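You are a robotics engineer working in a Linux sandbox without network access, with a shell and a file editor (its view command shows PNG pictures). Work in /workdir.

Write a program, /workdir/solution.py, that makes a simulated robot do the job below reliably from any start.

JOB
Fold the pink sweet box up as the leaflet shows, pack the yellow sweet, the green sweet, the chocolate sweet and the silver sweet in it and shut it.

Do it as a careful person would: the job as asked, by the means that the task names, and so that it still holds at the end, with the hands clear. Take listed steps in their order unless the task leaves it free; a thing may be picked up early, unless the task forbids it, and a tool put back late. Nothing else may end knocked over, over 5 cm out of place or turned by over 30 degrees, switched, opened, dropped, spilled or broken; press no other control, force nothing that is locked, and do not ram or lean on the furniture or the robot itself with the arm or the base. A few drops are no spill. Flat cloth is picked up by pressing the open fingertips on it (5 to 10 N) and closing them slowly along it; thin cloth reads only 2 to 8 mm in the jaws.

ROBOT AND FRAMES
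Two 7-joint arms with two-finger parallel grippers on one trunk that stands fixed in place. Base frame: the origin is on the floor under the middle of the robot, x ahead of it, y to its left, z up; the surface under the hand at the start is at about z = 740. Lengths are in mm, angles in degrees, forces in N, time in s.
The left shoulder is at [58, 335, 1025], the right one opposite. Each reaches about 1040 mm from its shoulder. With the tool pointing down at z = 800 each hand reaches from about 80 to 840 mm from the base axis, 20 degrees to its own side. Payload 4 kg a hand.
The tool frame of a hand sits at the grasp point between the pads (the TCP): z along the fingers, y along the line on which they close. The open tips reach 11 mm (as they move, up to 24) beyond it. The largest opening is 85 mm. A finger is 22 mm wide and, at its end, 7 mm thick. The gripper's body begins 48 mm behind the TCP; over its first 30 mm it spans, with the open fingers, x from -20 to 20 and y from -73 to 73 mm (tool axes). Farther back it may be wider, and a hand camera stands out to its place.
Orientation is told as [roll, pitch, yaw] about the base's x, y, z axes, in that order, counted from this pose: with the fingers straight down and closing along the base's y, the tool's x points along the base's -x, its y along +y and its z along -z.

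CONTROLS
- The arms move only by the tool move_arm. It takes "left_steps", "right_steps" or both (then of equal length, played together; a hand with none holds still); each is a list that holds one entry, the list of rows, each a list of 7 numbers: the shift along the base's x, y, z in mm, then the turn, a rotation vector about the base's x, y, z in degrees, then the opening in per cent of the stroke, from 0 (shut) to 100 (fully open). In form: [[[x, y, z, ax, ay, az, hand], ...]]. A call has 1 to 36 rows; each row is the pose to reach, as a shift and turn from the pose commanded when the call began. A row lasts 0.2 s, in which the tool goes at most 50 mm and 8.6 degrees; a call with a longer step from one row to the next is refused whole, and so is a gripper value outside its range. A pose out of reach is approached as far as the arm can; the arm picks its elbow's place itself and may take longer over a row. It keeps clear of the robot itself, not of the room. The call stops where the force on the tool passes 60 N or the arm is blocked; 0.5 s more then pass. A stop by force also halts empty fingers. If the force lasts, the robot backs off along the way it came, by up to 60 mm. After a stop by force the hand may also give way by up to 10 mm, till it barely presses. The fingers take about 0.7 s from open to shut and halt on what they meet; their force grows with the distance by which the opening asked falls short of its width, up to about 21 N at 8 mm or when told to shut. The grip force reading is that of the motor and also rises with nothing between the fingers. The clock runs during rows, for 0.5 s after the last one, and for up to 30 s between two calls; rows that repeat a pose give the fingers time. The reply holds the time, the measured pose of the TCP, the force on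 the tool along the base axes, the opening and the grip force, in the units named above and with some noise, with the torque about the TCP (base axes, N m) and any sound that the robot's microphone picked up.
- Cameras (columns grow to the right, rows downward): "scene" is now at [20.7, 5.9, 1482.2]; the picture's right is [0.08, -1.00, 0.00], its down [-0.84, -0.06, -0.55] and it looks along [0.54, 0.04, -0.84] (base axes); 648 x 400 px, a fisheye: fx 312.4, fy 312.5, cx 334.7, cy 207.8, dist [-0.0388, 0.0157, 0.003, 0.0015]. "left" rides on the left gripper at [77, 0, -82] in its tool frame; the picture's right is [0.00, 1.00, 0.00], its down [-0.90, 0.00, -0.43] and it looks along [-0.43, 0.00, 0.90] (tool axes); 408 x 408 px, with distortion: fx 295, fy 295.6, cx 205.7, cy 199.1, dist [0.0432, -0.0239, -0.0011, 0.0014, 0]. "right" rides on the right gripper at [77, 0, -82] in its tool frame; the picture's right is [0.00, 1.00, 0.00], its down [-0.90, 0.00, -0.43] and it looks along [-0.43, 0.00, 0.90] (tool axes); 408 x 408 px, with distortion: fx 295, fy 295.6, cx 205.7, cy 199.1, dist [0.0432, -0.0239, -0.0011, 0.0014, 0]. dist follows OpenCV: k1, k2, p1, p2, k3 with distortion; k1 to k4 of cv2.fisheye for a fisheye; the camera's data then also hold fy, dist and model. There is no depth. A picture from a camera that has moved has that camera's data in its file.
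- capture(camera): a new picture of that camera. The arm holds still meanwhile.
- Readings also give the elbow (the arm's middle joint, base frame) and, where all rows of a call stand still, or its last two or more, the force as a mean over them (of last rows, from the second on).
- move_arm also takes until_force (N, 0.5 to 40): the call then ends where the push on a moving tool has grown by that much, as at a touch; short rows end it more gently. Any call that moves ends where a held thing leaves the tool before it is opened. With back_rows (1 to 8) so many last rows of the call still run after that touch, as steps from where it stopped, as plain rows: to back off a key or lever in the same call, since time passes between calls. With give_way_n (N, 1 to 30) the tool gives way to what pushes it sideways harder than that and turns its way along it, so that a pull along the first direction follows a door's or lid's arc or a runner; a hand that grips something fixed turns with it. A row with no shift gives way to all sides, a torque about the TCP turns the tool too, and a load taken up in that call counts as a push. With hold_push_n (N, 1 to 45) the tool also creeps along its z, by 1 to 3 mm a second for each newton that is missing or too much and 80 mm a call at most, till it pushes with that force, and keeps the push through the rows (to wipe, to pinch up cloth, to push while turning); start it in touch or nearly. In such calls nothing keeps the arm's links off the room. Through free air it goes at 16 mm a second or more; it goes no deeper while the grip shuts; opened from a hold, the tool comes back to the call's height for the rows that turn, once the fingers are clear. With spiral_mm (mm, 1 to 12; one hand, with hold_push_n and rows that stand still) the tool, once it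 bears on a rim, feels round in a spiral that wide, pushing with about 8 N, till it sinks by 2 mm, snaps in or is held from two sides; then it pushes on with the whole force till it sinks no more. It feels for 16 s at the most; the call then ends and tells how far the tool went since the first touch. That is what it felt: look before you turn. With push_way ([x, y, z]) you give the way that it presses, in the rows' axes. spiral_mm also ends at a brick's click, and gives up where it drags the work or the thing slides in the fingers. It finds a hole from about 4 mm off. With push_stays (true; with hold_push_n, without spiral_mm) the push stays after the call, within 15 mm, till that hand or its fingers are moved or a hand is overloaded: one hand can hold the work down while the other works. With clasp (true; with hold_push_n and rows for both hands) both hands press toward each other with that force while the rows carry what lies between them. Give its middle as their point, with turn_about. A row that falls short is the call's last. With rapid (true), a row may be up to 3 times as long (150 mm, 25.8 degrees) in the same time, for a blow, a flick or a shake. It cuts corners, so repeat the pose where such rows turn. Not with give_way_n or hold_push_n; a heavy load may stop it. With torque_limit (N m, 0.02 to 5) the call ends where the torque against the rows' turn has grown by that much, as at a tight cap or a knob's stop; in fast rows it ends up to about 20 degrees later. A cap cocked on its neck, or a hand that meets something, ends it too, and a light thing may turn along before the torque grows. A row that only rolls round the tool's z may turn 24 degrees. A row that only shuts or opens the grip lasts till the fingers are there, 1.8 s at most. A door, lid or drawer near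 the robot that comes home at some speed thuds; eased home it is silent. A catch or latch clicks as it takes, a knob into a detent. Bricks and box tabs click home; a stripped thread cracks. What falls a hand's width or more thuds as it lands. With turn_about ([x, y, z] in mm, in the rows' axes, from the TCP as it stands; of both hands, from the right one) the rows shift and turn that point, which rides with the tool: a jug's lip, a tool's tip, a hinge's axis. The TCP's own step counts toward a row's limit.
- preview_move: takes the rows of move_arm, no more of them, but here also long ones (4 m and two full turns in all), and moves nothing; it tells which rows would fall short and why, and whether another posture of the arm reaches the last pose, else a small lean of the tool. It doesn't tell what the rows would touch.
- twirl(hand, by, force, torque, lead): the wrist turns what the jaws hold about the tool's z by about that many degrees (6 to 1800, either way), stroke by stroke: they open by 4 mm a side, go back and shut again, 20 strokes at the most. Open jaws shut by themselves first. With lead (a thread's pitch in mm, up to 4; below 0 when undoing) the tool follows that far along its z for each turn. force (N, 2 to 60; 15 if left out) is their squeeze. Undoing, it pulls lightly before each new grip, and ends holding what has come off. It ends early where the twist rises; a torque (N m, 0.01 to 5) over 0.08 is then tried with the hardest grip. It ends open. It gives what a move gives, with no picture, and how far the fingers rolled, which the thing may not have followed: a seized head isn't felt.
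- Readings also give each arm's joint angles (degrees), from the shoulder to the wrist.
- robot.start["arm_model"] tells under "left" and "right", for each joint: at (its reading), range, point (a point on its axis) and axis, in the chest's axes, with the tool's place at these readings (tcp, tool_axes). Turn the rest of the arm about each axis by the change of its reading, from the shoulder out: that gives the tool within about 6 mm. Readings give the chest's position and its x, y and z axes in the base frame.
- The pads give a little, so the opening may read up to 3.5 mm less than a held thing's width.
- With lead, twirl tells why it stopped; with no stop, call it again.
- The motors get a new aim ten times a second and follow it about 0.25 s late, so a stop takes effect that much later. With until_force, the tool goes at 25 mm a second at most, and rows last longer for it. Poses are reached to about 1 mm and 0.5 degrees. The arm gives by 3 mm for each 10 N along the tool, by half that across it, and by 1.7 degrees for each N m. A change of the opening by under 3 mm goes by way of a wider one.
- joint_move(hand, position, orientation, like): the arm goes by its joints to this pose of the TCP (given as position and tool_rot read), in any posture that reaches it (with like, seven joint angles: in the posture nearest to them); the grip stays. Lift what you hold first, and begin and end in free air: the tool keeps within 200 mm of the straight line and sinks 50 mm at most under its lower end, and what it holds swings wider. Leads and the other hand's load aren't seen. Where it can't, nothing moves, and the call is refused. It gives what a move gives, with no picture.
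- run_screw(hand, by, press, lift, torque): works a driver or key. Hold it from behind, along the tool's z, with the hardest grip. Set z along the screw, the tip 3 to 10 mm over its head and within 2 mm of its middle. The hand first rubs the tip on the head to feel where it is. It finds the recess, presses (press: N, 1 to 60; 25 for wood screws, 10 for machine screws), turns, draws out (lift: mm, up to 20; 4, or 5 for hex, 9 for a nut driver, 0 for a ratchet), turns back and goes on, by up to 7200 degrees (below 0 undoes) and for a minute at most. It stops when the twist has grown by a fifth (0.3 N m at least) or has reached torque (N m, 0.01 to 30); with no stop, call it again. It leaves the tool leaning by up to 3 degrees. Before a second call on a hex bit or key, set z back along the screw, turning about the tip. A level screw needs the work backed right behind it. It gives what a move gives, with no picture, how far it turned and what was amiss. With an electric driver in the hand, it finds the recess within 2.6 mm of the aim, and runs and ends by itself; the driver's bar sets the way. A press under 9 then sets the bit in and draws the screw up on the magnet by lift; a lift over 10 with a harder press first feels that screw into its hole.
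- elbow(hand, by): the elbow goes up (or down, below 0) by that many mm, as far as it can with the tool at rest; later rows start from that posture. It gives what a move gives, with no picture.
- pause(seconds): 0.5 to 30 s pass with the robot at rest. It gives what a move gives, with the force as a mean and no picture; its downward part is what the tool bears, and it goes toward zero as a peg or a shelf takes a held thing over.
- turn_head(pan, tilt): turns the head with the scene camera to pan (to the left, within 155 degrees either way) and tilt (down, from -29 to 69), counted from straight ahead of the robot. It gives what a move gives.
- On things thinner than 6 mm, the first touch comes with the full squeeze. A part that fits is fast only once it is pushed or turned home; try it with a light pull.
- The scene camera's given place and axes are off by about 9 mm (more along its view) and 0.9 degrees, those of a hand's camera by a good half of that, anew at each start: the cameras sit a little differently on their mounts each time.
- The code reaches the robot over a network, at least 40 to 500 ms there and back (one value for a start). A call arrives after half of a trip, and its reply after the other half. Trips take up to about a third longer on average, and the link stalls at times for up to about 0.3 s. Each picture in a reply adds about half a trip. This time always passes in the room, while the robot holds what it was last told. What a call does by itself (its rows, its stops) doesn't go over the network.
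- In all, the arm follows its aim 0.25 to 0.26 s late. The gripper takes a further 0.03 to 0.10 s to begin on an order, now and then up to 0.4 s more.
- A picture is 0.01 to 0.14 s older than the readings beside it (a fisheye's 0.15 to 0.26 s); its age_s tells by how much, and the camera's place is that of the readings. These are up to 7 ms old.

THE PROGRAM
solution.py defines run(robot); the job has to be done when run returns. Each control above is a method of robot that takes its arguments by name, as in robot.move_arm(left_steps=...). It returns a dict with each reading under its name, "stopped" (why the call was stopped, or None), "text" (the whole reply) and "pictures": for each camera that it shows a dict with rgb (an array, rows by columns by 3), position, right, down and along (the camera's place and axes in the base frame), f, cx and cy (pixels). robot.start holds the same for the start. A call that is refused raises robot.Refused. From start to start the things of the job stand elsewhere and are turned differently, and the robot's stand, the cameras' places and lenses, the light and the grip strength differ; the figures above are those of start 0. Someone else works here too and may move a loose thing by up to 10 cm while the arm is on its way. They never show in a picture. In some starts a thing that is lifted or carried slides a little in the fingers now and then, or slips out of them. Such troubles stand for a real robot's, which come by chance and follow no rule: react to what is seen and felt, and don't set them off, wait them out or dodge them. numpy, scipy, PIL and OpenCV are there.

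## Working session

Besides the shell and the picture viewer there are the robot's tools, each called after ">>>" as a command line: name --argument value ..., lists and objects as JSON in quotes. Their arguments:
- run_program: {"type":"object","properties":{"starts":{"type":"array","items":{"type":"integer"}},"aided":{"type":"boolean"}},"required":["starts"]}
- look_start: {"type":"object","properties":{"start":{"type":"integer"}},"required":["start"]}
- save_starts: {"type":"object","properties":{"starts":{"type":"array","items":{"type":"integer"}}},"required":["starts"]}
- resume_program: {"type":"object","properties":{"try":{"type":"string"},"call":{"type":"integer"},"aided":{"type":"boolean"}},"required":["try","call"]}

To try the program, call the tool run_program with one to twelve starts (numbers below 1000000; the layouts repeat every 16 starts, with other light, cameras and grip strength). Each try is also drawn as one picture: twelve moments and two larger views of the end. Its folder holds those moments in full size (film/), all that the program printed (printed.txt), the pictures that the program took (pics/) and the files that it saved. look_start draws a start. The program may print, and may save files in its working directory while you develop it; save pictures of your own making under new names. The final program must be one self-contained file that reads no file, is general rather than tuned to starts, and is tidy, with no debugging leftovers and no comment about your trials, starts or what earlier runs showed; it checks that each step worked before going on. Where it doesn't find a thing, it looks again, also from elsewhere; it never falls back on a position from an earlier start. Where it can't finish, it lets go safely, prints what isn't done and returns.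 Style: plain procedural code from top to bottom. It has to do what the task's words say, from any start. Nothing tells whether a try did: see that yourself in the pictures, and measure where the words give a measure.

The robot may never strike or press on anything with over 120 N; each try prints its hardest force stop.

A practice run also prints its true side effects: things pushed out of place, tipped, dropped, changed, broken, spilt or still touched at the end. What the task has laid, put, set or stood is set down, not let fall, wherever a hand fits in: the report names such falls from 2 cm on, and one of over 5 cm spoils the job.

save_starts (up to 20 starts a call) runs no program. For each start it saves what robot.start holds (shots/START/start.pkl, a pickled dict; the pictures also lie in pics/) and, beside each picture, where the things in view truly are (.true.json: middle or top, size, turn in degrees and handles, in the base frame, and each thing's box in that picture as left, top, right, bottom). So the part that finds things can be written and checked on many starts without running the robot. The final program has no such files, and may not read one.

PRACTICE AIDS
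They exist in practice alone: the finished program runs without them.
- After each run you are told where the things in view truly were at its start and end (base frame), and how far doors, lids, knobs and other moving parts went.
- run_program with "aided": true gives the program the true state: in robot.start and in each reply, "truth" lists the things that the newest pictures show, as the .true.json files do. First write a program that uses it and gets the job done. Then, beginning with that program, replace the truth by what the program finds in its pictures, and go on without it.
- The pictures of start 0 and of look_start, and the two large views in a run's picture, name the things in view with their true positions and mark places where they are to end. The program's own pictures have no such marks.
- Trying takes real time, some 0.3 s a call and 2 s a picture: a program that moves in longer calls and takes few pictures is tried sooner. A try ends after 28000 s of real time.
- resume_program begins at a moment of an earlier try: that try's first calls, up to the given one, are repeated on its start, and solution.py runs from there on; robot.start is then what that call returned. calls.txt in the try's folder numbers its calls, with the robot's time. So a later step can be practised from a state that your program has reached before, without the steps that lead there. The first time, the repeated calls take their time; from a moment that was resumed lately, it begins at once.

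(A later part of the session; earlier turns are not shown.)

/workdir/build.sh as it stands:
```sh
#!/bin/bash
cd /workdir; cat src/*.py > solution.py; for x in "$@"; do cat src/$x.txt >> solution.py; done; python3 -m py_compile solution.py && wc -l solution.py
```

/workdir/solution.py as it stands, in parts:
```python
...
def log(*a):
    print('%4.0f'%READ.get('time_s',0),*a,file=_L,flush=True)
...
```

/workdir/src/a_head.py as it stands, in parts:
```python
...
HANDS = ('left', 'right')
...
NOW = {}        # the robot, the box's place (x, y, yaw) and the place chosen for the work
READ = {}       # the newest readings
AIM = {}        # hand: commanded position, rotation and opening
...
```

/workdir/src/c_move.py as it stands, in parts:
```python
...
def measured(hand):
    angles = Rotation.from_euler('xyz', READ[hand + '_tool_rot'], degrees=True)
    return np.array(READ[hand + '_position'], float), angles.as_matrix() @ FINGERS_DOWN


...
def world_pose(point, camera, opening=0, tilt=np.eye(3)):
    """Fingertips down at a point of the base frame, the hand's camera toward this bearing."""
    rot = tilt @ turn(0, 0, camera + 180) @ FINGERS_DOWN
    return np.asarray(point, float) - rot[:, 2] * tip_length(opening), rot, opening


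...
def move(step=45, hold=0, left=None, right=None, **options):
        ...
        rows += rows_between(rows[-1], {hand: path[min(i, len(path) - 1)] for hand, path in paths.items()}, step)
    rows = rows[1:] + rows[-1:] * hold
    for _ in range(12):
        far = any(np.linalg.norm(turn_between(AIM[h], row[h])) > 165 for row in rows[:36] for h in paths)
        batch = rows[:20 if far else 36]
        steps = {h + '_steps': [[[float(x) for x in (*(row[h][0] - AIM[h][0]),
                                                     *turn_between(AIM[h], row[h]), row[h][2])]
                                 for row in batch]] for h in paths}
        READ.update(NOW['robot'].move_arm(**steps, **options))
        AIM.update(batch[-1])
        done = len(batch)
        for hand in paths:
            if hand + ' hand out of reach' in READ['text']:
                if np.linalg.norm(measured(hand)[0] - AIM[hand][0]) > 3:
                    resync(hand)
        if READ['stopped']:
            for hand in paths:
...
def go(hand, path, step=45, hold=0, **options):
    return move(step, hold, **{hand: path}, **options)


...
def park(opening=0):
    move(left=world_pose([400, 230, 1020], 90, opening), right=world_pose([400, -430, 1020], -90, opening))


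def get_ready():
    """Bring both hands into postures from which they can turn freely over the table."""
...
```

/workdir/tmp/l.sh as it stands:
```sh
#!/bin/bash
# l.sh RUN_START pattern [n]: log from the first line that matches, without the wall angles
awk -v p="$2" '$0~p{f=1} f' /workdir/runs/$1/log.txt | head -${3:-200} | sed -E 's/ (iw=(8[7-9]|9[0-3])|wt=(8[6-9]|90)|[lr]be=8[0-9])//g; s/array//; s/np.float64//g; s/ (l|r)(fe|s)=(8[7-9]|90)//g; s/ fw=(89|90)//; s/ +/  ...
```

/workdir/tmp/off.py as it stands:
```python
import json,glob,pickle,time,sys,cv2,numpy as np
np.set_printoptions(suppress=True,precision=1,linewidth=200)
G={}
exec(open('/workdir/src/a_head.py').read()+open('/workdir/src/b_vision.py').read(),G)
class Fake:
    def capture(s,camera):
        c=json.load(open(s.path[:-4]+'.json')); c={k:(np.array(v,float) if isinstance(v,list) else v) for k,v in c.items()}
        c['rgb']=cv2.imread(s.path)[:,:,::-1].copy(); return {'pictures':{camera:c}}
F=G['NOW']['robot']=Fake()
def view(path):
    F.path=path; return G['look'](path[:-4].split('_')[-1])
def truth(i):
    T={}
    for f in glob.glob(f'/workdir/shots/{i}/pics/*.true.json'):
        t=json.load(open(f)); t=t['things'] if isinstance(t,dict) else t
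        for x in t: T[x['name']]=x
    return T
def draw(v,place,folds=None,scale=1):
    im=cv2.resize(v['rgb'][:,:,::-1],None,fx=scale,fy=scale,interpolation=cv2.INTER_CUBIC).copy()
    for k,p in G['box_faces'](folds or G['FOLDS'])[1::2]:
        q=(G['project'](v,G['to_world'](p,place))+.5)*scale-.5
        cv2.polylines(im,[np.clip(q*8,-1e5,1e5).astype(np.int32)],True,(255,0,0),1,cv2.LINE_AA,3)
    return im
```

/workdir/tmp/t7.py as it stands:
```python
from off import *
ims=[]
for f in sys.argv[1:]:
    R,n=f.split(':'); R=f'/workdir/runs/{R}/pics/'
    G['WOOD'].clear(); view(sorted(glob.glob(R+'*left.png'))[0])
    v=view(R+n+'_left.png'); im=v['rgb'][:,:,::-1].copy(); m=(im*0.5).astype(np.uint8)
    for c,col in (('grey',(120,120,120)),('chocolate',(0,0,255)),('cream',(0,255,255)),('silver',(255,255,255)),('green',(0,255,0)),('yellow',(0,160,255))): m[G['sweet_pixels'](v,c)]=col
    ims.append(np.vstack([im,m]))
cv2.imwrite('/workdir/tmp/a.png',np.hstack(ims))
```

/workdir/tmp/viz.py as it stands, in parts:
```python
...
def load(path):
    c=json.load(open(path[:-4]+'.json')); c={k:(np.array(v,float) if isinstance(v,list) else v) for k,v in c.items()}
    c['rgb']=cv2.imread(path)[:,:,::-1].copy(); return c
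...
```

>>> run_program --starts '[0,4]' --aided true

```text
start 0: the program ran to its end; ended at 680 s after 364 calls; force stops 0; side effects: sweet peda was dropped, not set down; sweet cocoa was dropped, not set down; sweet kaju was dropped, not set down; yellow sweet was let fall 7 cm into its place; chocolate sweet was let fall 7 cm into its place; silver sweet was let fall 7 cm into its place; picture: runs/066_start0/film.png
truly, at the start (base frame, mm): pink sweet box middle [600.0, -114.0, 741.0], turned 172.0 degrees; yellow sweet middle [496.0, 189.0, 753.0], turned 150.0 degrees; pink sweet box inside top [600.0, -116.0, 743.0], turned 172.0 degrees; green sweet middle [431.0, 226.0, 753.0], turned 150.0 degrees; chocolate sweet middle [459.0, 125.0, 753.0], turned 150.0 degrees; silver sweet middle [395.0, 162.0, 752.0], turned 150.0 degrees; sweets tray middle [445.0, 175.0, 746.0], turned 150.0 degrees; pink sweet box right side middle [484.0, -97.0, 741.0], turned to 0.0 degrees (shut 90.0, open 0.0); pink sweet box right back ear middle [470.0, -197.0, 741.0], turned to 0.0 degrees (shut 90.0, open 0.0); pink sweet box right front ear middle [500.0, 5.0, 741.0], turned to -0.0 degrees (shut 90.0, open 0.0); pink sweet box back wall middle [585.0, -215.0, 741.0], turned to -0.0 degrees (shut 90.0, open 0.0); pink sweet box right lid wing middle [465.0, -299.0, 741.0], turned to 0.0 degrees (shut 90.0, open 0.0); pink sweet box front wall middle [615.0, -13.0, 741.0], turned to -0.0 degrees (shut 90.0, open 0.0); pink sweet box wall top middle [620.0, 16.0, 741.0], turned to -0.0 degrees (shut 90.0, open 0.0); pink sweet box lid middle [571.0, -311.0, 741.0], turned to 0.0 degrees (shut 90.0, open 0.0); pink sweet box inner wall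 middle [624.0, 44.0, 741.0], turned to -0.0 degrees (shut 90.0, open 0.0)
truly, at the end (base frame, mm): pink sweet box middle [498.0, -158.0, 741.0], turned 180.0 degrees; yellow sweet middle [515.0, -111.0, 752.0], turned 153.0 degrees; pink sweet box inside top [498.0, -159.0, 743.0], turned 180.0 degrees; green sweet middle [425.0, 222.0, 753.0], turned 150.0 degrees; chocolate sweet middle [467.0, -49.0, 749.0], turned 180.0 degrees; silver sweet middle [395.0, 146.0, 760.0], turned 105.0 degrees; pink sweet box lid flap middle [496.0, -417.0, 841.0], turned to 52.2 degrees (shut 90.0, open 0.0); pink sweet box wall top middle [498.0, -84.0, 793.0], turned to 88.0 degrees (shut 90.0, open 0.0); pink sweet box inner wall middle [498.0, -88.0, 768.0], turned to 91.2 degrees (shut 90.0, open 0.0); pink sweet box front wall middle [498.0, -81.0, 767.0], turned to 89.4 degrees (shut 90.0, open 0.0); pink sweet box right side middle [406.0, -157.0, 767.0], turned to 89.1 degrees (shut 90.0, open 0.0); pink sweet box left side middle [589.0, -158.0, 767.0], turned to 89.1 degrees (shut 90.0, open 0.0); pink sweet box right back ear middle [433.0, -234.0, 767.0], turned to 82.2 degrees (shut 90.0, open 0.0); pink sweet box left back ear middle [561.0, -235.0, 767.0], turned to 82.2 degrees (shut 90.0, open 0.0); pink sweet box back wall middle [497.0, -257.0, 752.0], turned to 24.9 degrees (shut 90.0, open 0.0); pink sweet box right lid wing middle [409.0, -341.0, 811.0], turned to 89.4 degrees (shut 90.0, open 0.0)
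truly, parts that move: pink sweet box right side turns from 90 (shut) to 0 (open) degrees: 0 at the start, 0 to 161.3 on the way, 89.1 at the end; pink sweet box right back ear turns from 90 (shut) to 0 (open) degrees: 0 at the start, -78.8 to 154.8 on the way, 82.2 at the end; pink sweet box right front ear turns from 90 (shut) to 0 (open) degrees: -0 at the start, -78.8 to 148.9 on the way, 89.6 at the end; pink sweet box back wall turns from 90 (shut) to 0 (open) degrees: -0 at the start, -0.2 to 74.8 on the way, 24.9 at the end; pink sweet box right lid wing turns from 90 (shut) to 0 (open) degrees: 0 at the start, 0 to 171.6 on the way, 89.4 at the end; pink sweet box front wall turns from 90 (shut) to 0 (open) degrees: -0 at the start, -0 to 90.2 on the way, 89.4 at the end; pink sweet box wall top turns from 90 (shut) to 0 (open) degrees: -0 at the start, -0 to 133 on the way, 88 at the end; pink sweet box lid turns from 90 (shut) to 0 (open) degrees: 0 at the start, -2.2 to 1.6 on the way, -1.4 at the end
Stopped, as the green and the chocolate and the silver sweet could not be packed. Not done: packing the sweets, shutting the lid.

start 4: the program ran to its end; ended at 729 s after 436 calls; force stops 0; side effects: sweet peda was dropped, not set down; sweet pista was dropped, not set down; sweet cocoa was dropped, not set down; sweet kaju was dropped, not set down; yellow sweet was let fall 8 cm into its place; green sweet was let fall 8 cm into its place; picture: runs/066_start4/film.png
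truly, at the start (base frame, mm): pink sweet box middle [434.0, -175.0, 741.0], turned -171.0 degrees; yellow sweet middle [447.0, 248.0, 753.0], turned 160.0 degrees; pink sweet box inside top [434.0, -177.0, 743.0], turned -171.0 degrees; green sweet middle [378.0, 273.0, 753.0], turned 160.0 degrees; chocolate sweet middle [422.0, 178.0, 753.0], turned 160.0 degrees; silver sweet middle [352.0, 204.0, 752.0], turned 160.0 degrees; sweets tray middle [400.0, 226.0, 746.0], turned 160.0 degrees; pink sweet box left side middle [550.0, -156.0, 741.0], turned to 0.0 degrees (shut 90.0, open 0.0); sweet box leaflet middle [738.0, -190.0, 873.0], turned -86.0 degrees; pink sweet box left front ear middle [533.0, -55.0, 741.0], turned to -0.0 degrees (shut 90.0, open 0.0); pink sweet box left back ear middle [566.0, -256.0, 741.0], turned to 0.0 degrees (shut 90.0, open 0.0); pink sweet box front wall middle [417.0, -74.0, 741.0], turned to -0.0 degrees (shut 90.0, open 0.0); pink sweet box wall top middle [413.0, -46.0, 741.0], turned to -0.0 degrees (shut 90.0, open 0.0); pink sweet box back wall middle [451.0, -276.0, 741.0], turned to -0.0 degrees (shut 90.0, open 0.0); pink sweet box inner wall middle [408.0, -18.0, 741.0], turned to -0.0 degrees (shut 90.0, open 0.0); pink sweet box right side middle [319.0, -194.0, 741.0], turned to 0.0 degrees (shut 90.0, open 0.0)
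truly, at the end (base frame, mm): pink sweet box middle [421.0, -167.0, 741.0], turned 179.0 degrees; yellow sweet middle [458.0, -197.0, 752.0], turned 172.0 degrees; pink sweet box inside top [421.0, -168.0, 743.0], turned 179.0 degrees; green sweet middle [388.0, -195.0, 752.0], turned -2.0 degrees; chocolate sweet middle [330.0, 116.0, 749.0], turned -61.0 degrees; silver sweet middle [454.0, -141.0, 751.0], turned 122.0 degrees; pink sweet box lid flap middle [417.0, -420.0, 850.0], turned to 52.7 degrees (shut 90.0, open 0.0); pink sweet box wall top middle [423.0, -93.0, 793.0], turned to 83.4 degrees (shut 90.0, open 0.0); pink sweet box inner wall middle [423.0, -97.0, 768.0], turned to 95.8 degrees (shut 90.0, open 0.0); pink sweet box front wall middle [423.0, -90.0, 767.0], turned to 89.5 degrees (shut 90.0, open 0.0); pink sweet box right side middle [329.0, -165.0, 767.0], turned to 88.8 degrees (shut 90.0, open 0.0); pink sweet box left side middle [513.0, -168.0, 767.0], turned to 88.8 degrees (shut 90.0, open 0.0); pink sweet box right back ear middle [356.0, -243.0, 768.0], turned to 82.1 degrees (shut 90.0, open 0.0); pink sweet box left back ear middle [484.0, -245.0, 768.0], turned to 82.1 degrees (shut 90.0, open 0.0); pink sweet box back wall middle [420.0, -266.0, 753.0], turned to 26.3 degrees (shut 90.0, open 0.0); pink sweet box right lid wing middle [331.0, -345.0, 816.0], turned to 89.8 degrees (shut 90.0, open 0.0)
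truly, parts that move: pink sweet box left side turns from 90 (shut) to 0 (open) degrees: 0 at the start, 0 to 161.3 on the way, 88.8 at the end; pink sweet box left front ear turns from 90 (shut) to 0 (open) degrees: -0 at the start, -78.8 to 89.7 on the way, 89.6 at the end; pink sweet box left back ear turns from 90 (shut) to 0 (open) degrees: 0 at the start, -78.8 to 151.9 on the way, 82.1 at the end; pink sweet box front wall turns from 90 (shut) to 0 (open) degrees: -0 at the start, -0 to 90.5 on the way, 89.5 at the end; pink sweet box wall top turns from 90 (shut) to 0 (open) degrees: -0 at the start, -0 to 138.4 on the way, 83.4 at the end; pink sweet box back wall turns from 90 (shut) to 0 (open) degrees: -0 at the start, -0.2 to 76.9 on the way, 26.3 at the end; pink sweet box inner wall turns from 90 (shut) to 0 (open) degrees: -0 at the start, -0 to 108.8 on the way, 95.8 at the end; pink sweet box right side turns from 90 (shut) to 0 (open) degrees: 0 at the start, 0 to 161.5 on the way, 88.8 at the end
Stopped, as the chocolate sweet could not be packed. Not done: packing the sweets, shutting the lid.
```

```bash
cd /workdir; tmp/l.sh 066_start0 "== raise" 140 150 | grep -v " locate " | sed -E 's/ l tip.*\(\(/ ((/; s/the commanded.*//; s/move_arm//' | cut -c1-100 | head -90
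```

```text
 411 == raise_back_wall call 212 j7 {'left': 133.9, 'right': 137.8} bw=26 llw=94 lf=52
 416 match 214 left yellow 400 0.77 yaw 0 err [0.9 0.2]
 417 match 216 left yellow 130 0.84 yaw 0 err [-0.1 -0.8]
 422 match 219 left yellow 60 0.86 yaw 0 err [-0.1 -0.8]
 427 picked yellow True (75.0, 42, 16) w 41.6 f 12.1 (([495., 191., 820.]), 151.0, 0)
 430 ! call 225  ['the left upper arm leant on something, up to 20 N']
 432 DROP yellow 0.4 34 [-0.3 99.1 9. ] (175.0, 180)
 432 ! call 228  ['the left upper arm leant on something, up to 36 N']
 434 ! call 229  ['the left upper arm leant on something, up to 11 N']
 435 match 230 left yellow 130 0.86 yaw 0 err [0.1 2.8]
 442 match 233 left yellow 60 0.81 yaw 0 err [0.1 0.8]
 447 picked yellow True (105.0, 42, 16) w 41.6 f 12.0 (([492., -52., 811.]), 176.0, 180)
 451 DROP yellow 0.4 35 [22.5 44. 12. ] (152.0, 180)
 454 match 244 left yellow 130 0.64 yaw 0 err [0. -1.5]
 461 match 247 left yellow 60 0.22 yaw 0 err [-2. -12.5]
 461 picked yellow False (105.0, 42, 20) w 62.4 f 0.1 (([515., -108., 752.]), 152.0, 180)
 465 match 250 left yellow 400 0.00 yaw 0 err [-15. 208.]
 468 match 252 left yellow 400 0.70 yaw 0 err [0.4 1.8]
 470 match 254 left yellow 130 0.67 yaw 0 err [0.4 -1.2]
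 477 match 257 left yellow 60 0.23 yaw 0 err [-2.6 -16.2]
 477 picked yellow False (75.0, 42, 20) w 62.5 f 0.1 (([515., -108., 752.]), 152.0, 180)
 479 match 260 left yellow 130 0.68 yaw 0 err [0.8 -2.6]
 486 match 263 left yellow 60 0.26 yaw 0 err [-2.2 -15.6]
 486 picked yellow False (75.0, 42, 24) w 66.3 f 0.1 (([515., -108., 752.]), 152.0, 180)
 489 match 266 left yellow 130 0.71 yaw 0 err [0.1 -1.2]
 495 match 269 left yellow 60 0.21 yaw 0 err [-2.9 -12.2]
 495 picked yellow False (105.0, 42, 24) w 66.4 f 0.0 (([515., -108., 752.]), 152.0, 180)
 499 match 272 left yellow 400 0.00 yaw 0 err [-15. 208.]
 503 match 274 left yellow 400 0.71 yaw 0 err [0.4 -1.2]
 505 match 276 left yellow 130 0.68 yaw 0 err [0.4 -0.2]
 512 picked yellow False (45.0, 42, 28) w 70.7 f 0.4 (([515., -108., 752.]), 152.0, 180)
 516 match 281 left yellow 130 0.68 yaw 0 err [0.6 -1.7]
 525 picked yellow False (-45.0, 42, 28) w 70.6 f 0.2 (([515., -108., 752.]), 152.0, 180)
 526 packed yellow [22.5 44. 12. ] (152.0, 180)
 530 match 286 left green 400 0.75 yaw 150 err [1.3 0.2]
 533 match 288 left green 130 0.80 yaw 147 err [0.3 0.2]
 533 ! call 289  ['the left upper arm leant on something, up to 72 N', 'hardest press of base, trunk
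 539 gave up green a move was stopped (stopped in row 15 (left hand): the arm was blocked (upper arm
 539 ! call 290  ['hardest press of base, trunk or arm so far: 72 N']
 542 match 291 left chocolate 400 0.84 yaw 60 err [1. 2.7]
 542 ! call 292  ['hardest press of base, trunk or arm so far: 72 N']
 544 match 293 left chocolate 130 0.89 yaw 60 err [1. 1.7]
 544 ! call 294  ['hardest press of base, trunk or arm so far: 72 N']
 550 match 296 left chocolate 60 0.79 yaw 60 err [2. 1.7]
 552 ! call 298  ['hardest press of base, trunk or arm so far: 72 N']
 554 ! call 299  ['hardest press of base, trunk or arm so far: 72 N']
 555 picked chocolate True (60.0, 40, 16) w 39.9 f 16.4 (([460., 125., 816.]), 150.0, 2)
 555 ! call 300  ['hardest press of base, trunk or arm so far: 72 N']
 556 ! call 301  ['hardest press of base, trunk or arm so far: 72 N']
 558 ! call 302  ['hardest press of base, trunk or arm so far: 72 N']
 560 DROP chocolate 0.4 34 [-25.3 103.1 9. ] (180.0, 180)
 560 ! call 305  ['the left upper arm leant on something, up to 17 N', 'hardest press of base, trunk
 561 ! call 306  ['the left upper arm leant on something, up to 11 N', 'hardest press of base, trunk
 563 match 307 left chocolate 130 0.57 yaw 75 err [126.9 -10.7]
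 563 ! call 308  ['hardest press of base, trunk or arm so far: 72 N']
 570 match 310 left chocolate 60 0.22 yaw 27 err [77.9 -41.7]
 570 picked chocolate False (75.0, 40, 16) w 56.5 f 0.1 (([467., -49., 749.]), 180.0, 180)
 570 ! call 311  ['hardest press of base, trunk or arm so far: 72 N']
 572 ! call 312  ['hardest press of base, trunk or arm so far: 72 N']
 573 match 313 left chocolate 130 0.51 yaw 72 err [-1.2 3.1]
 573 ! call 314  ['hardest press of base, trunk or arm so far: 72 N']
 582 picked chocolate False (-18.0, 40, 20) w 60.2 f 0.1 (([467., -49., 749.]), 180.0, 180)
 582 ! call 316  ['hardest press of base, trunk or arm so far: 72 N']
 583 ! call 317  ['hardest press of base, trunk or arm so far: 72 N']
 586 match 318 left chocolate 400 0.56 yaw 9 err [-0.8 7.5]
 586 ! call 319  ['hardest press of base, trunk or arm so far: 72 N']
 590 match 320 left chocolate 130 0.58 yaw 0 err [-0.8 -0.5]
 590 ! call 321  ['hardest press of base, trunk or arm so far: 72 N']
 597 match 323 left chocolate 60 0.58 yaw 0 EDGE err [-0.8 18.5]
 597 picked chocolate False (90.0, 40, 20) w 60.4 f 0.1 (([467., -49., 749.]), 180.0, 180)
 597 ! call 324  ['hardest press of base, trunk or arm so far: 72 N']
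 600 ! call 325  ['hardest press of base, trunk or arm so far: 72 N']
 601 match 326 left chocolate 130 0.58 yaw 0 err [-1.3 -0.4]
 601 ! call 327  ['hardest press of base, trunk or arm so far: 72 N']
 610 picked chocolate False (0.0, 40, 24) w 63.8 f 0.0 (([467., -49., 749.]), 180.0, 180)
 610 ! call 329  ['hardest press of base, trunk or arm so far: 72 N']
 611 ! call 330  ['hardest press of base, trunk or arm so far: 72 N']
 615 match 331 left chocolate 130 0.58 yaw 0 err [-0.5 -0.6]
 615 ! call 332  ['hardest press of base, trunk or arm so far: 72 N']
 622 match 334 left chocolate 60 0.59 yaw 0 EDGE err [-2.5 18.4]
 622 picked chocolate False (90.0, 40, 24) w 64.5 f 0.0 (([467., -49., 749.]), 180.0, 180)
 622 ! call 335  ['hardest press of base, trunk or arm so far: 72 N']
 624 ! call 336  ['hardest press of base, trunk or arm so far: 72 N']
 627 match 337 left chocolate 400 0.55 yaw 9 err [-0.8 4.4]
 627 ! call 338  ['hardest press of base, trunk or arm so far: 72 N']
 631 match 339 left chocolate 130 0.58 yaw 0 err [-0.8 0.4]
 631 ! call 340  ['hardest press of base, trunk or arm so far: 72 N']
 639 picked chocolate False (0.0, 40, 28) w 68.5 f 0.0 (([467., -49., 749.]), 180.0, 180)
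 639 ! call 342  ['hardest press of base, trunk or arm so far: 72 N']
 641 ! call 343  ['hardest press of base, trunk or arm so far: 72 N']
```

```bash
cd /workdir && tmp/l.sh 066_start4 "== raise" 200 150 | grep -E "DROP|picked|packed|gave|!" | sed -E 's/ l tip.*\(\(/ ((/; s/the commanded.*//; s/move_arm//' | cut -c1-110 | head -90;  tmp/l.sh 066_start4 "survey" 55 150 | grep -E "inspect|!" | cut -c1-120
```

```text
 404 picked yellow True (75.0, 42, 16) w 41.4 f 22.0 (([447., 247., 818.]), 160.0, 1)
 409 DROP yellow 0.4 37 [24.1 134.6 9. ] (-176.0, 180)
 424 picked yellow True (105.0, 42, 16) w 41.1 f 21.8 (([446., -30., 813.]), -175.0, 180)
 429 DROP yellow 1.0 19 [21.5 -30.4 12. ] (171.0, 180)
 443 picked yellow True (75.0, 42, 20) w 41.4 f 21.4 (([443., -196., 816.]), 171.0, 180)
 448 DROP yellow 1 25 [45.6 -40.3 12. ] (-171.0, 180)
 470 picked yellow True (105.0, 42, 20) w 41.8 f 22.0 (([468., -207., 816.]), -172.0, 180)
 479 packed yellow [33.2 -30.2 12. ] (173.0, 180)
 498 picked green True (-18.0, 34, 16) w 34.0 f 29.0 (([379., 272., 816.]), 162.0, 0)
 505 DROP green 1.0 16 [-40.9 -13.5 12. ] (-92.0, 0)
 520 picked green True (90.0, 34, 16) w 34.6 f 31.6 (([382., -179., 817.]), -91.0, 0)
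 524 DROP green 1 8 [-19.8 -34.4 12. ] (-82.0, 0)
 535 picked green False (99.0, 34, 20) w 54.4 f 0.1 (([403., -200., 752.]), -82.0, 0)
 554 picked green False (99.0, 34, 20) w 54.4 f 0.1 (([403., -200., 752.]), -82.0, 0)
 570 picked green True (3.0, 46, 24) w 47.8 f 36.2 (([403., -198., 814.]), -82.0, 0)
 576 DROP green 1 11 [-24.8 -36.4 12. ] (-21.0, 0)
 590 picked green True (72.0, 46, 24) w 46.8 f 36.0 (([395., -202., 815.]), -20.0, 0)
 599 packed green [-35.4 -29.4 12. ] (-2.0, 0)
 617 picked chocolate True (69.0, 40, 16) w 40.5 f 35.8 (([421., 180., 816.]), 160.0, 0)
 618 ! call 360  ['the left upper arm leant on something, up to 46 N', 'hardest press of base, trunk or arm so
 621 gave up chocolate a move was stopped (stopped in row 5 (left hand): the arm was blocked (upper arm on som
 621 ! call 361  ['hardest press of base, trunk or arm so far: 35 N']
 622 ! call 363  ['hardest press of base, trunk or arm so far: 35 N']
 625 ! call 365  ['hardest press of base, trunk or arm so far: 35 N']
 634 ! call 369  ['hardest press of base, trunk or arm so far: 35 N']
 636 ! call 370  ['hardest press of base, trunk or arm so far: 35 N']
 637 picked silver True (127.0, 31, 16) w 31.8 f 35.7 (([353., 204., 817.]), 160.0, 0)
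 637 ! call 371  ['hardest press of base, trunk or arm so far: 35 N']
 640 ! call 372  ['hardest press of base, trunk or arm so far: 35 N']
 641 ! call 373  ['hardest press of base, trunk or arm so far: 35 N']
 644 DROP silver 1.0 1 [42.1 27.2 11. ] (127.0, 0)
 644 ! call 376  ['hardest press of base, trunk or arm so far: 35 N']
 645 ! call 377  ['hardest press of base, trunk or arm so far: 35 N']
 646 ! call 379  ['hardest press of base, trunk or arm so far: 35 N']
 654 ! call 383  ['hardest press of base, trunk or arm so far: 35 N']
 654 ! call 384  ['hardest press of base, trunk or arm so far: 35 N']
 656 ! call 385  ['hardest press of base, trunk or arm so far: 35 N']
 657 picked silver True (91.0, 31, 16) w 31.9 f 35.8 (([464., -139., 815.]), 124.0, 0)
 657 ! call 386  ['hardest press of base, trunk or arm so far: 35 N']
 658 ! call 387  ['hardest press of base, trunk or arm so far: 35 N']
 659 ! call 388  ['hardest press of base, trunk or arm so far: 35 N']
 662 DROP silver 1 10 [45.1 31.3 11. ] (129.0, 0)
 662 ! call 391  ['hardest press of base, trunk or arm so far: 35 N']
 663 ! call 392  ['hardest press of base, trunk or arm so far: 35 N']
 664 ! call 394  ['hardest press of base, trunk or arm so far: 35 N']
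 672 ! call 398  ['hardest press of base, trunk or arm so far: 35 N']
 672 ! call 399  ['hardest press of base, trunk or arm so far: 35 N']
 674 ! call 400  ['hardest press of base, trunk or arm so far: 35 N']
 675 picked silver True (97.0, 31, 20) w 32.0 f 35.9 (([468., -136., 815.]), 130.0, 0)
 675 ! call 401  ['hardest press of base, trunk or arm so far: 35 N']
 676 ! call 402  ['hardest press of base, trunk or arm so far: 35 N']
 678 ! call 403  ['hardest press of base, trunk or arm so far: 35 N']
 680 DROP silver 1 29 [28.2 21.1 11. ] (127.0, 0)
 680 ! call 406  ['hardest press of base, trunk or arm so far: 35 N']
 681 ! call 407  ['hardest press of base, trunk or arm so far: 35 N']
 684 ! call 409  ['hardest press of base, trunk or arm so far: 35 N']
 688 ! call 411  ['hardest press of base, trunk or arm so far: 35 N']
 698 picked silver False (-18.0, 31, 20) w 51.3 f 0.1 (([451., -145., 751.]), 127.0, 0)
 698 ! call 415  ['hardest press of base, trunk or arm so far: 35 N']
 700 ! call 416  ['hardest press of base, trunk or arm so far: 35 N']
 704 ! call 418  ['hardest press of base, trunk or arm so far: 35 N']
 711 ! call 422  ['hardest press of base, trunk or arm so far: 35 N']
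 713 ! call 423  ['hardest press of base, trunk or arm so far: 35 N']
 715 picked silver True (94.0, 31, 24) w 31.6 f 35.8 (([450., -146., 814.]), 127.0, 0)
 715 ! call 424  ['hardest press of base, trunk or arm so far: 35 N']
 716 ! call 427  ['hardest press of base, trunk or arm so far: 35 N']
 719 ! call 429  ['hardest press of base, trunk or arm so far: 35 N']
 721 ! call 430  ['hardest press of base, trunk or arm so far: 35 N']
 722 ! call 431  ['hardest press of base, trunk or arm so far: 35 N']
 724 packed silver [32.9 25.9 11. ] (122.0, 0)
 724 ! call 433  ['hardest press of base, trunk or arm so far: 35 N']
 raise Failed('the %s sweet could not be packed' % ' and the '.join(missing))
<run_path>.Failed: the chocolate sweet could not be packed
 725 ! call 435  ['hardest press of base, trunk or arm so far: 35 N']
 94 inspect far side 89 [0.007, 0.049, 0.188, 0.269] err [0.3 1. -0.3] lbe=-38 lfe=-38 ls=85
 137 inspect near side 89 [0.034, 0.273, 0.359, 0.35] err [-1.8 0.2 0. ] lfe=-38 ls=85 rbe=-38 rfe=-38 rs=85
 152 inspect near front ear 81 [0.016, 0.053] err [-1.1 0.5 -0.2] lbe=-38 ls=85 rbe=-38 rfe=78 rs=82
 162 inspect far front ear 81 [0.008, 0.044] err [-0.2 0.9 -0.2] lbe=-38 lfe=76 ls=82 rbe=-38 rfe=78 rs=82
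 185 inspect top 79 [0.044, 0.117, 0.394, 0.48] err [-0.9 0.2 -0.3] lbe=-38 lfe=76 ls=82 rbe=-38 rfe=78 rs=82 wt=73
 201 inspect front 22 [0.038, 0.263] err [-0.8 -0.5 -0.3] fw=23 lbe=-38 ls=82 rbe=-38 rfe=78 rs=82 wt=74
 210 ! call 105 move_arm ['stopped in row 21 (left hand): the held thing left the tool; the commanded pose is now the me
 222 ! call 111 move_arm ['heard: click, click']
 226 inspect front 90 [0.052, 0.079, 0.173, 0.334] err [-3.9 0.1 0.4] iw=97 lbe=-38 rbe=-38 wt=82
 254 inspect near back ear 81 [0.004, 0.036] err [-1.1 1.7 -0.4] lbe=-38
 264 inspect far back ear 81 [0.005, 0.036] err [-0.8 1.8 0.1]
 305 inspect far wing 93 [0.02, 0.025, 0.125, 0.208] err [-0.5 0.6 0.5] llw=94
 330 inspect near wing 93 [0.02, 0.163, 0.219, 0.218] err [-1.7 1.1 -0.2] llw=94 rlw=93
 353 inspect flap 51 [0.042, 0.186, 0.276, 0.322] err [-1.3 1.3 0.1] lbe=79 llw=94 lf=53 rlw=93
 387 inspect back 28 [0.5, 0.443, 0.372, 0.306, 0.235, 0.169, 0.095, 0.034] err [-0.5 1.4 0.8] bw=28 iw=96 llw=94 lf=53 
```

```bash
cd /workdir
cat > tmp/t9.py <<'E'
from off import *
for i in range(16):
    s=pickle.load(open(f'/workdir/shots/{i}/start.pkl','rb')); T=truth(i)
    G['WOOD'].clear(); v=view(f'/workdir/shots/{i}/pics/000_scene.png')
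    xs=np.arange(200,900,10); ys=np.arange(0,900,5)
    w=G['sample'](v['wood'],G['project'](v,G['grid'](xs,ys,740)))>.5
    w=cv2.morphologyEx(w.astype(np.uint8),cv2.MORPH_OPEN,np.ones((3,3),np.uint8))
    e=[(int(x),int(ys[np.flatnonzero(r).max()])) for x,r in zip(xs,w) if r.any()]
    sw=np.array([T[n+' sweet']['centre'][:2] for n in G['SWEETS'] if n+' sweet' in T])
    print(i,'elbow',np.array(s['left_elbow']),'hand',np.array(s['left_position']),'sweets',sw.min(0),sw.max(0),'edge',e[5::15])
E
cd tmp; python3 t9.py; cd ..; cat > src/x2.txt <<'E'
def _exp(robot):
    NOW['robot']=robot; READ.update(robot.start); NOW['place']=np.array([490.,-150,0])
    for hand in HANDS: AIM[hand] = (*measured(hand), 100)
    def e(t): log(t,np.array(READ['left_elbow']).round(),np.array(READ['left_joint angles']).round())
    e('start'); get_ready(); e('ready'); park(100); e('park')
    for x,y,b in ((430,226,-30),(430,226,135),(380,280,-45),(380,280,45)):
        go('left',world_pose([480,220,1070],90,100)); e('lookout')
        go('left',world_pose([x,y,900],90,100)); e('look')
        go('left',world_pose([x,y,900],b,100)); e('turn %d'%b)
        go('left',world_pose([x,y,800],b,100)); e('down')
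        go('left',world_pose([490,-120,830],90,100)); e('box')
    for by in (-20,-20,200):
        READ.update(robot.elbow(hand='left',by=by)); e('elbow %d'%by); log(READ['text'][:200])
    go('left',world_pose([430,226,900],90,100)); e('look')
    READ.update(robot.elbow(hand='left',by=200)); e('elbow')
    go('left',world_pose([430,226,900],-30,100)); e('turn')
_run=_exp
E
./build.sh debug x2
```

```text
0 elbow [ 172.4  374.9 1427.1] hand [ 460.3  289.1 1028.4] sweets [395. 125.] [496. 226.] edge [(350, 505), (500, 505), (650, 510), (800, 430)]
1 elbow [ 162.   504.6 1394.4] hand [ 429.   333.7 1071.6] sweets [481. 199.] [586. 304.] edge [(330, 555), (480, 550), (630, 545), (780, 540)]
2 elbow [ 221.8  437.4 1397.7] hand [495.3 316.9 990.2] sweets [375. 154.] [460. 239.] edge [(270, 495), (420, 490), (570, 490), (720, 495), (870, 410)]
3 elbow [ 254.5  335.3 1396. ] hand [ 517.1  167.1 1035.2] sweets [373. 115.] [467. 209.] edge [(290, 465), (440, 460), (590, 460), (740, 460), (890, 455)]
4 elbow [ 263.4  399.4 1385.8] hand [525.  260.8 976.8] sweets [352. 178.] [447. 273.] edge [(280, 170), (430, 485), (580, 480), (730, 485), (880, 345)]
5 elbow [ 232.2  228.  1394.7] hand [ 497.   382.4 1011.8] sweets [324. 160.] [406. 241.] edge [(250, 500), (400, 500), (550, 505), (700, 510), (850, 510)]
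6 elbow [ 235.2  246.3 1398.1] hand [ 496.   422.5 1052.9] sweets [381. 274.] [486. 379.] edge [(310, 555), (460, 575), (610, 575), (760, 575)]
7 elbow [ 196.4  199.3 1401.7] hand [ 476.4  330.3 1045.7] sweets [438. 163.] [540. 266.] edge [(250, 530), (400, 530), (550, 530), (700, 535), (850, 495)]
8 elbow [ 166.1  280.1 1428. ] hand [ 431.   445.6 1079.6] sweets [473. 253.] [576. 355.] edge [(280, 640), (430, 640), (580, 645), (730, 645), (880, 645)]
9 elbow [ 230.1  400.7 1401.4] hand [ 488.1  238.6 1010.6] sweets [423.  71.] [523. 171.] edge [(250, 510), (400, 510), (550, 505), (700, 505), (850, 480)]
10 elbow [ 307.4  330.2 1367.8] hand [555.4 507.6 976.5] sweets [444. 295.] [538. 389.] edge [(310, 565), (460, 565), (610, 570), (760, 570)]
11 elbow [ 174.4  293.7 1427.5] hand [ 476.5  361.6 1061.2] sweets [288. 188.] [379. 279.] edge [(250, 450), (400, 455), (550, 460), (700, 460), (850, 465)]
12 elbow [ 247.6  378.6 1398.2] hand [496.7 220.4 986.7] sweets [537. 116.] [637. 215.] edge [(320, 470), (470, 470), (620, 470), (770, 470)]
13 elbow [ 225.6  274.4 1409.4] hand [508.1 367.9 999.2] sweets [490. 178.] [594. 282.] edge [(320, 545), (470, 560), (620, 555), (770, 560)]
14 elbow [ 239.1  199.  1384.9] hand [ 514.7  334.2 1014.4] sweets [382. 237.] [468. 323.] edge [(290, 530), (440, 530), (590, 530), (740, 535), (890, 530)]
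15 elbow [ 242.2  360.5 1401.9] hand [ 506.2  197.1 1033.1] sweets [419. 156.] [513. 250.] edge [(250, 480), (400, 480), (550, 485), (700, 485), (850, 485)]
1204 solution.py
```

>>> run_program --starts '[1]' --aided true

```text
start 1: the program ran to its end; ended at 94 s after 32 calls; force stops 0; side effects: none; picture: runs/067_start1/film.png
truly, at the start (base frame, mm): pink sweet box middle [585.0, -123.0, 741.0], turned -170.0 degrees; yellow sweet middle [586.0, 249.0, 753.0], turned 132.0 degrees; pink sweet box inside top [586.0, -125.0, 743.0], turned -170.0 degrees; green sweet middle [536.0, 304.0, 753.0], turned 132.0 degrees; chocolate sweet middle [531.0, 199.0, 753.0], turned 132.0 degrees; silver sweet middle [481.0, 254.0, 752.0], turned 132.0 degrees; pink sweet box right side middle [470.0, -143.0, 741.0], turned to 0.0 degrees (shut 90.0, open 0.0); pink sweet box right back ear middle [487.0, -243.0, 741.0], turned to 0.0 degrees (shut 90.0, open 0.0); pink sweet box back wall middle [603.0, -224.0, 741.0], turned to -0.0 degrees (shut 90.0, open 0.0); pink sweet box right front ear middle [453.0, -42.0, 741.0], turned to -0.0 degrees (shut 90.0, open 0.0); pink sweet box front wall middle [568.0, -22.0, 741.0], turned to -0.0 degrees (shut 90.0, open 0.0); pink sweet box right lid wing middle [514.0, -341.0, 741.0], turned to 0.0 degrees (shut 90.0, open 0.0); pink sweet box lid middle [619.0, -319.0, 741.0], turned to 0.0 degrees (shut 90.0, open 0.0); pink sweet box wall top middle [563.0, 6.0, 741.0], turned to -0.0 degrees (shut 90.0, open 0.0); pink sweet box left side middle [701.0, -103.0, 741.0], turned to 0.0 degrees (shut 90.0, open 0.0); pink sweet box left back ear middle [718.0, -204.0, 741.0], turned to 0.0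 degrees (shut 90.0, open 0.0)
truly, at the end (base frame, mm): pink sweet box middle [585.0, -123.0, 741.0], turned -170.0 degrees; yellow sweet middle [586.0, 249.0, 753.0], turned 132.0 degrees; pink sweet box inside top [586.0, -125.0, 743.0], turned -170.0 degrees; green sweet middle [536.0, 304.0, 753.0], turned 132.0 degrees; chocolate sweet middle [531.0, 199.0, 753.0], turned 132.0 degrees; silver sweet middle [481.0, 254.0, 752.0], turned 132.0 degrees; sweets tray middle [533.0, 252.0, 746.0], turned 132.0 degrees; pink sweet box inner wall middle [558.0, 34.0, 741.0], turned to -0.0 degrees (shut 90.0, open 0.0); pink sweet box wall top middle [563.0, 6.0, 741.0], turned to -0.0 degrees (shut 90.0, open 0.0); pink sweet box right front ear middle [453.0, -42.0, 741.0], turned to -0.0 degrees (shut 90.0, open 0.0); pink sweet box right lid wing middle [514.0, -341.0, 741.0], turned to 0.0 degrees (shut 90.0, open 0.0); pink sweet box front wall middle [568.0, -22.0, 741.0], turned to -0.0 degrees (shut 90.0, open 0.0); pink sweet box right back ear middle [487.0, -243.0, 741.0], turned to 0.0 degrees (shut 90.0, open 0.0); pink sweet box lid flap middle [634.0, -411.0, 741.0], turned to 0.0 degrees (shut 90.0, open 0.0); pink sweet box lid middle [619.0, -319.0, 741.0], turned to 0.0 degrees (shut 90.0, open 0.0); pink sweet box left front ear middle [683.0, -2.0, 741.0], turned to -0.0 degrees (shut 90.0, open 0.0)
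truly, parts that move: pink sweet box right side turns from 90 (shut) to 0 (open) degrees: 0 at the start, 0 to 0 on the way, 0 at the end; pink sweet box right back ear turns from 90 (shut) to 0 (open) degrees: 0 at the start, 0 to 0 on the way, 0 at the end; pink sweet box back wall turns from 90 (shut) to 0 (open) degrees: -0 at the start, -0 to -0 on the way, -0 at the end; pink sweet box right front ear turns from 90 (shut) to 0 (open) degrees: -0 at the start, -0 to -0 on the way, -0 at the end; pink sweet box front wall turns from 90 (shut) to 0 (open) degrees: -0 at the start, -0 to -0 on the way, -0 at the end; pink sweet box right lid wing turns from 90 (shut) to 0 (open) degrees: 0 at the start, 0 to 0 on the way, 0 at the end; pink sweet box lid turns from 90 (shut) to 0 (open) degrees: 0 at the start, 0 to 0 on the way, 0 at the end; pink sweet box wall top turns from 90 (shut) to 0 (open) degrees: -0 at the start, -0 to -0 on the way, -0 at the end
```

```bash
cd /workdir && cat runs/067_start1/log.txt | cut -c1-130
```

```text
   0 start [ 162.  505. 1394.] [-56.  30. -86.  91.  30.  87. 148.]
  32 ready [ 149.  344. 1434.] [  -4.   13.  -29.   92.    6.   76. -116.]
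  34 park [ 129.  344. 1444.] [  -8.   10.  -28.  100.    4.   71. -111.]
  35 lookout [ 192.  343. 1426.] [  -4.   19.  -26.   79.    8.   84. -112.]
  36 look [ 215.  348. 1413.] [  -5.   22.  -27.  109.   12.   51. -118.]
  40 turn -30 [ 255.  428. 1386.] [-24.  32. -58. 109.  32.  58. -18.]
  41 down [ 318.  412. 1345.] [-16.  41. -47. 116.  44.  44. -28.]
  45 box [ 322.  116. 1273.] [  40.   54.  -14.   60.   12.   67. -143.]
  48 lookout [ 186.  327. 1425.] [   4.   18.  -16.   79.    5.   84. -109.]
  50 look [ 208.  329. 1420.] [   4.   21.  -16.  110.    7.   51. -113.]
  52 turn 135 [ 200.  304. 1423.] [  12.   20.   -4.  110.    2.   50. -152.]
  53 down [ 272.  291. 1384.] [  12.   31.   -4.  117.    4.   32. -154.]
  56 box [ 323.  115. 1271.] [  40.   54.  -14.   60.   13.   67. -144.]
  59 lookout [ 187.  328. 1426.] [   3.   18.  -17.   80.    5.   83. -109.]
  61 look [ 157.  339. 1435.] [  -3.   14.  -14.  120.    5.   47. -104.]
  65 turn -45 [ 171.  396. 1423.] [-27.  18. -45. 119.  18.  49.  18.]
  67 down [ 261.  391. 1390.] [-15.  30. -32. 127.  32.  31.   4.]
  71 box [ 284.   77. 1277.] [  49.   53.    7.   60.   -6.   67. -132.]
  74 lookout [ 178.  290. 1426.] [  22.   17.   11.   81.   -3.   83. -101.]
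  76 look [ 151.  308. 1435.] [ 18.  13.  11. 121.  -4.  47. -94.]
  78 turn 45 [ 153.  317. 1434.] [ 12.  13.   3. 120.  -1.  47. -53.]
  79 down [ 246.  296. 1400.] [ 11.  27.   3. 127.  -2.  26. -52.]
  82 box [ 263.   61. 1274.] [  54.   53.   17.   61.  -15.   68. -128.]
  83 elbow -20 [ 241.   29. 1261.] [  61.   56.   34.   62.  -29.   70. -119.]
  83 time_s: 83.2
left_position: [491.0, -119.2, 841.4]
left_tool_rot: [-0.1, 0.1, -90.1]
left_wrist_force: [-0.4, 0.0, 0.3]
left_moment: [-0.02, 0.02, -0.02]
left_gripper_width: 85.5
left_gripper_force: 0
  85 elbow -20 [ 219.    6. 1242.] [  65.   58.   45.   62.  -39.   74. -114.]
  85 time_s: 84.6
left_position: [490.9, -119.3, 841.4]
left_tool_rot: [0.0, 0.1, -90.1]
left_wrist_force: [0.0, -0.2, 0.3]
left_moment: [0.03, 0.02, -0.02]
left_gripper_width: 85.5
left_gripper_force: 0.0
  85    ! call 28 elbow ['left hand out of reach, approached as far as the arm can: row 1']
  86 elbow 200 [ 253.   46. 1270.] [  57.   54.   25.   62.  -21.   68. -124.]
  86 time_s: 86.2
left_position: [491.1, -119.4, 841.8]
left_tool_rot: [0.0, 0.0, -90.1]
left_wrist_force: [0.1, 0.2, -0.1]
left_moment: [0.02, -0.03, 0.02]
left_gripper_width: 85.5
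left_gripper_force: 0.1
  89 look [ 183.  240. 1416.] [ 38.  21.  30. 111. -13.  52. -92.]
  89    ! call 30 elbow ['left hand out of reach, approached as far as the arm can: row 1']
  90 elbow [ 183.  239. 1416.] [ 38.  21.  30. 111. -13.  52. -92.]
  93 turn [ 198.  297. 1422.] [ 16.  20.   1. 110.  -0.  50.  15.]
  93 END  [-95. -27. -10.]
```

```bash
cd /workdir && ls runs/066_start0/pics | grep left.png | tail -24 | tr '\n' ' '; python3 - <<'E'
import json,glob
for f in sorted(glob.glob('/workdir/runs/066_start0/pics/*left.json'))[-24:]: print(f[-13:-10],[round(x) for x in json.load(open(f))['position']],end=' ')
E
```

```text
309_left.png 315_left.png 317_left.png 320_left.png 322_left.png 325_left.png 334_left.png 337_left.png 340_left.png 343_left.png 348_left.png 351_left.png 354_left.png 357_left.png 362_left.png 366_left.png 369_left.png 371_left.png 376_left.png 379_left.png 382_left.png 385_left.png 388_left.png 395_left.png 309 [514, -31, 983] 315 [482, 300, 1162] 317 [432, 305, 980] 320 [482, 300, 1162] 322 [459, 207, 984] 325 [498, 194, 869] 334 [466, 146, 870] 337 [466, 108, 984] 340 [614, 16, 871] 343 [594, 20, 983] 348 [480, 297, 1163] 351 [465, 36, 988] 354 [467, 29, 870] 357 [465, 28, 985] 362 [465, 27, 980] 366 [465, 27, 867] 369 [480, 299, 1163] 371 [466, 34, 980] 376 [467, 28, 981] 379 [468, 29, 866] 382 [481, 298, 1160] 385 [393, 238, 981] 388 [358, 232, 870] 395 [492, -73, 982] 
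```

```bash
cd /workdir/tmp && python3 t7.py 066_start0:337 066_start0:351 066_start0:354 066_start0:395; cat > t10.py <<'E'
from off import *
np.set_printoptions(precision=2)
R='/workdir/runs/066_start0/pics/'
view(sorted(glob.glob(R+'*left.png'))[0]); G['MOUNT']['left']=np.array([1.4, -7.5, 11.2, -0.2, 0.2, -0.3])
for n in ('337','351','354'):
    v=view(R+n+'_left.png')
    for P in ([467,-49,758],[594,-60,762]):
        x,y=G['project'](v,np.array(P,float)).astype(int)
        if 4<x<403 and 4<y<403: print(n,P,x,y,np.percentile(v['colour'][y-6:y+7,x-6:x+7].reshape(-1,3),[15,50,85],axis=0).T.round(2).tolist())
E
python3 t10.py
```

```text
337 [467, -49, 758] 204 256 [[-0.16, -0.15, -0.15], [0.05, 0.05, 0.06], [0.35, 0.44, 0.46]]
337 [594, -60, 762] 349 270 [[-0.02, -0.01, 0.0], [0.05, 0.06, 0.07], [-0.32, -0.29, -0.25]]
351 [467, -49, 758] 205 178 [[-0.16, -0.16, -0.15], [0.06, 0.07, 0.07], [0.4, 0.46, 0.48]]
351 [594, -60, 762] 367 195 [[-0.02, -0.01, -0.0], [0.04, 0.06, 0.08], [-0.29, -0.25, -0.22]]
354 [467, -49, 758] 201 268 [[-0.16, -0.15, -0.15], [0.04, 0.04, 0.04], [0.39, 0.43, 0.45]]
```

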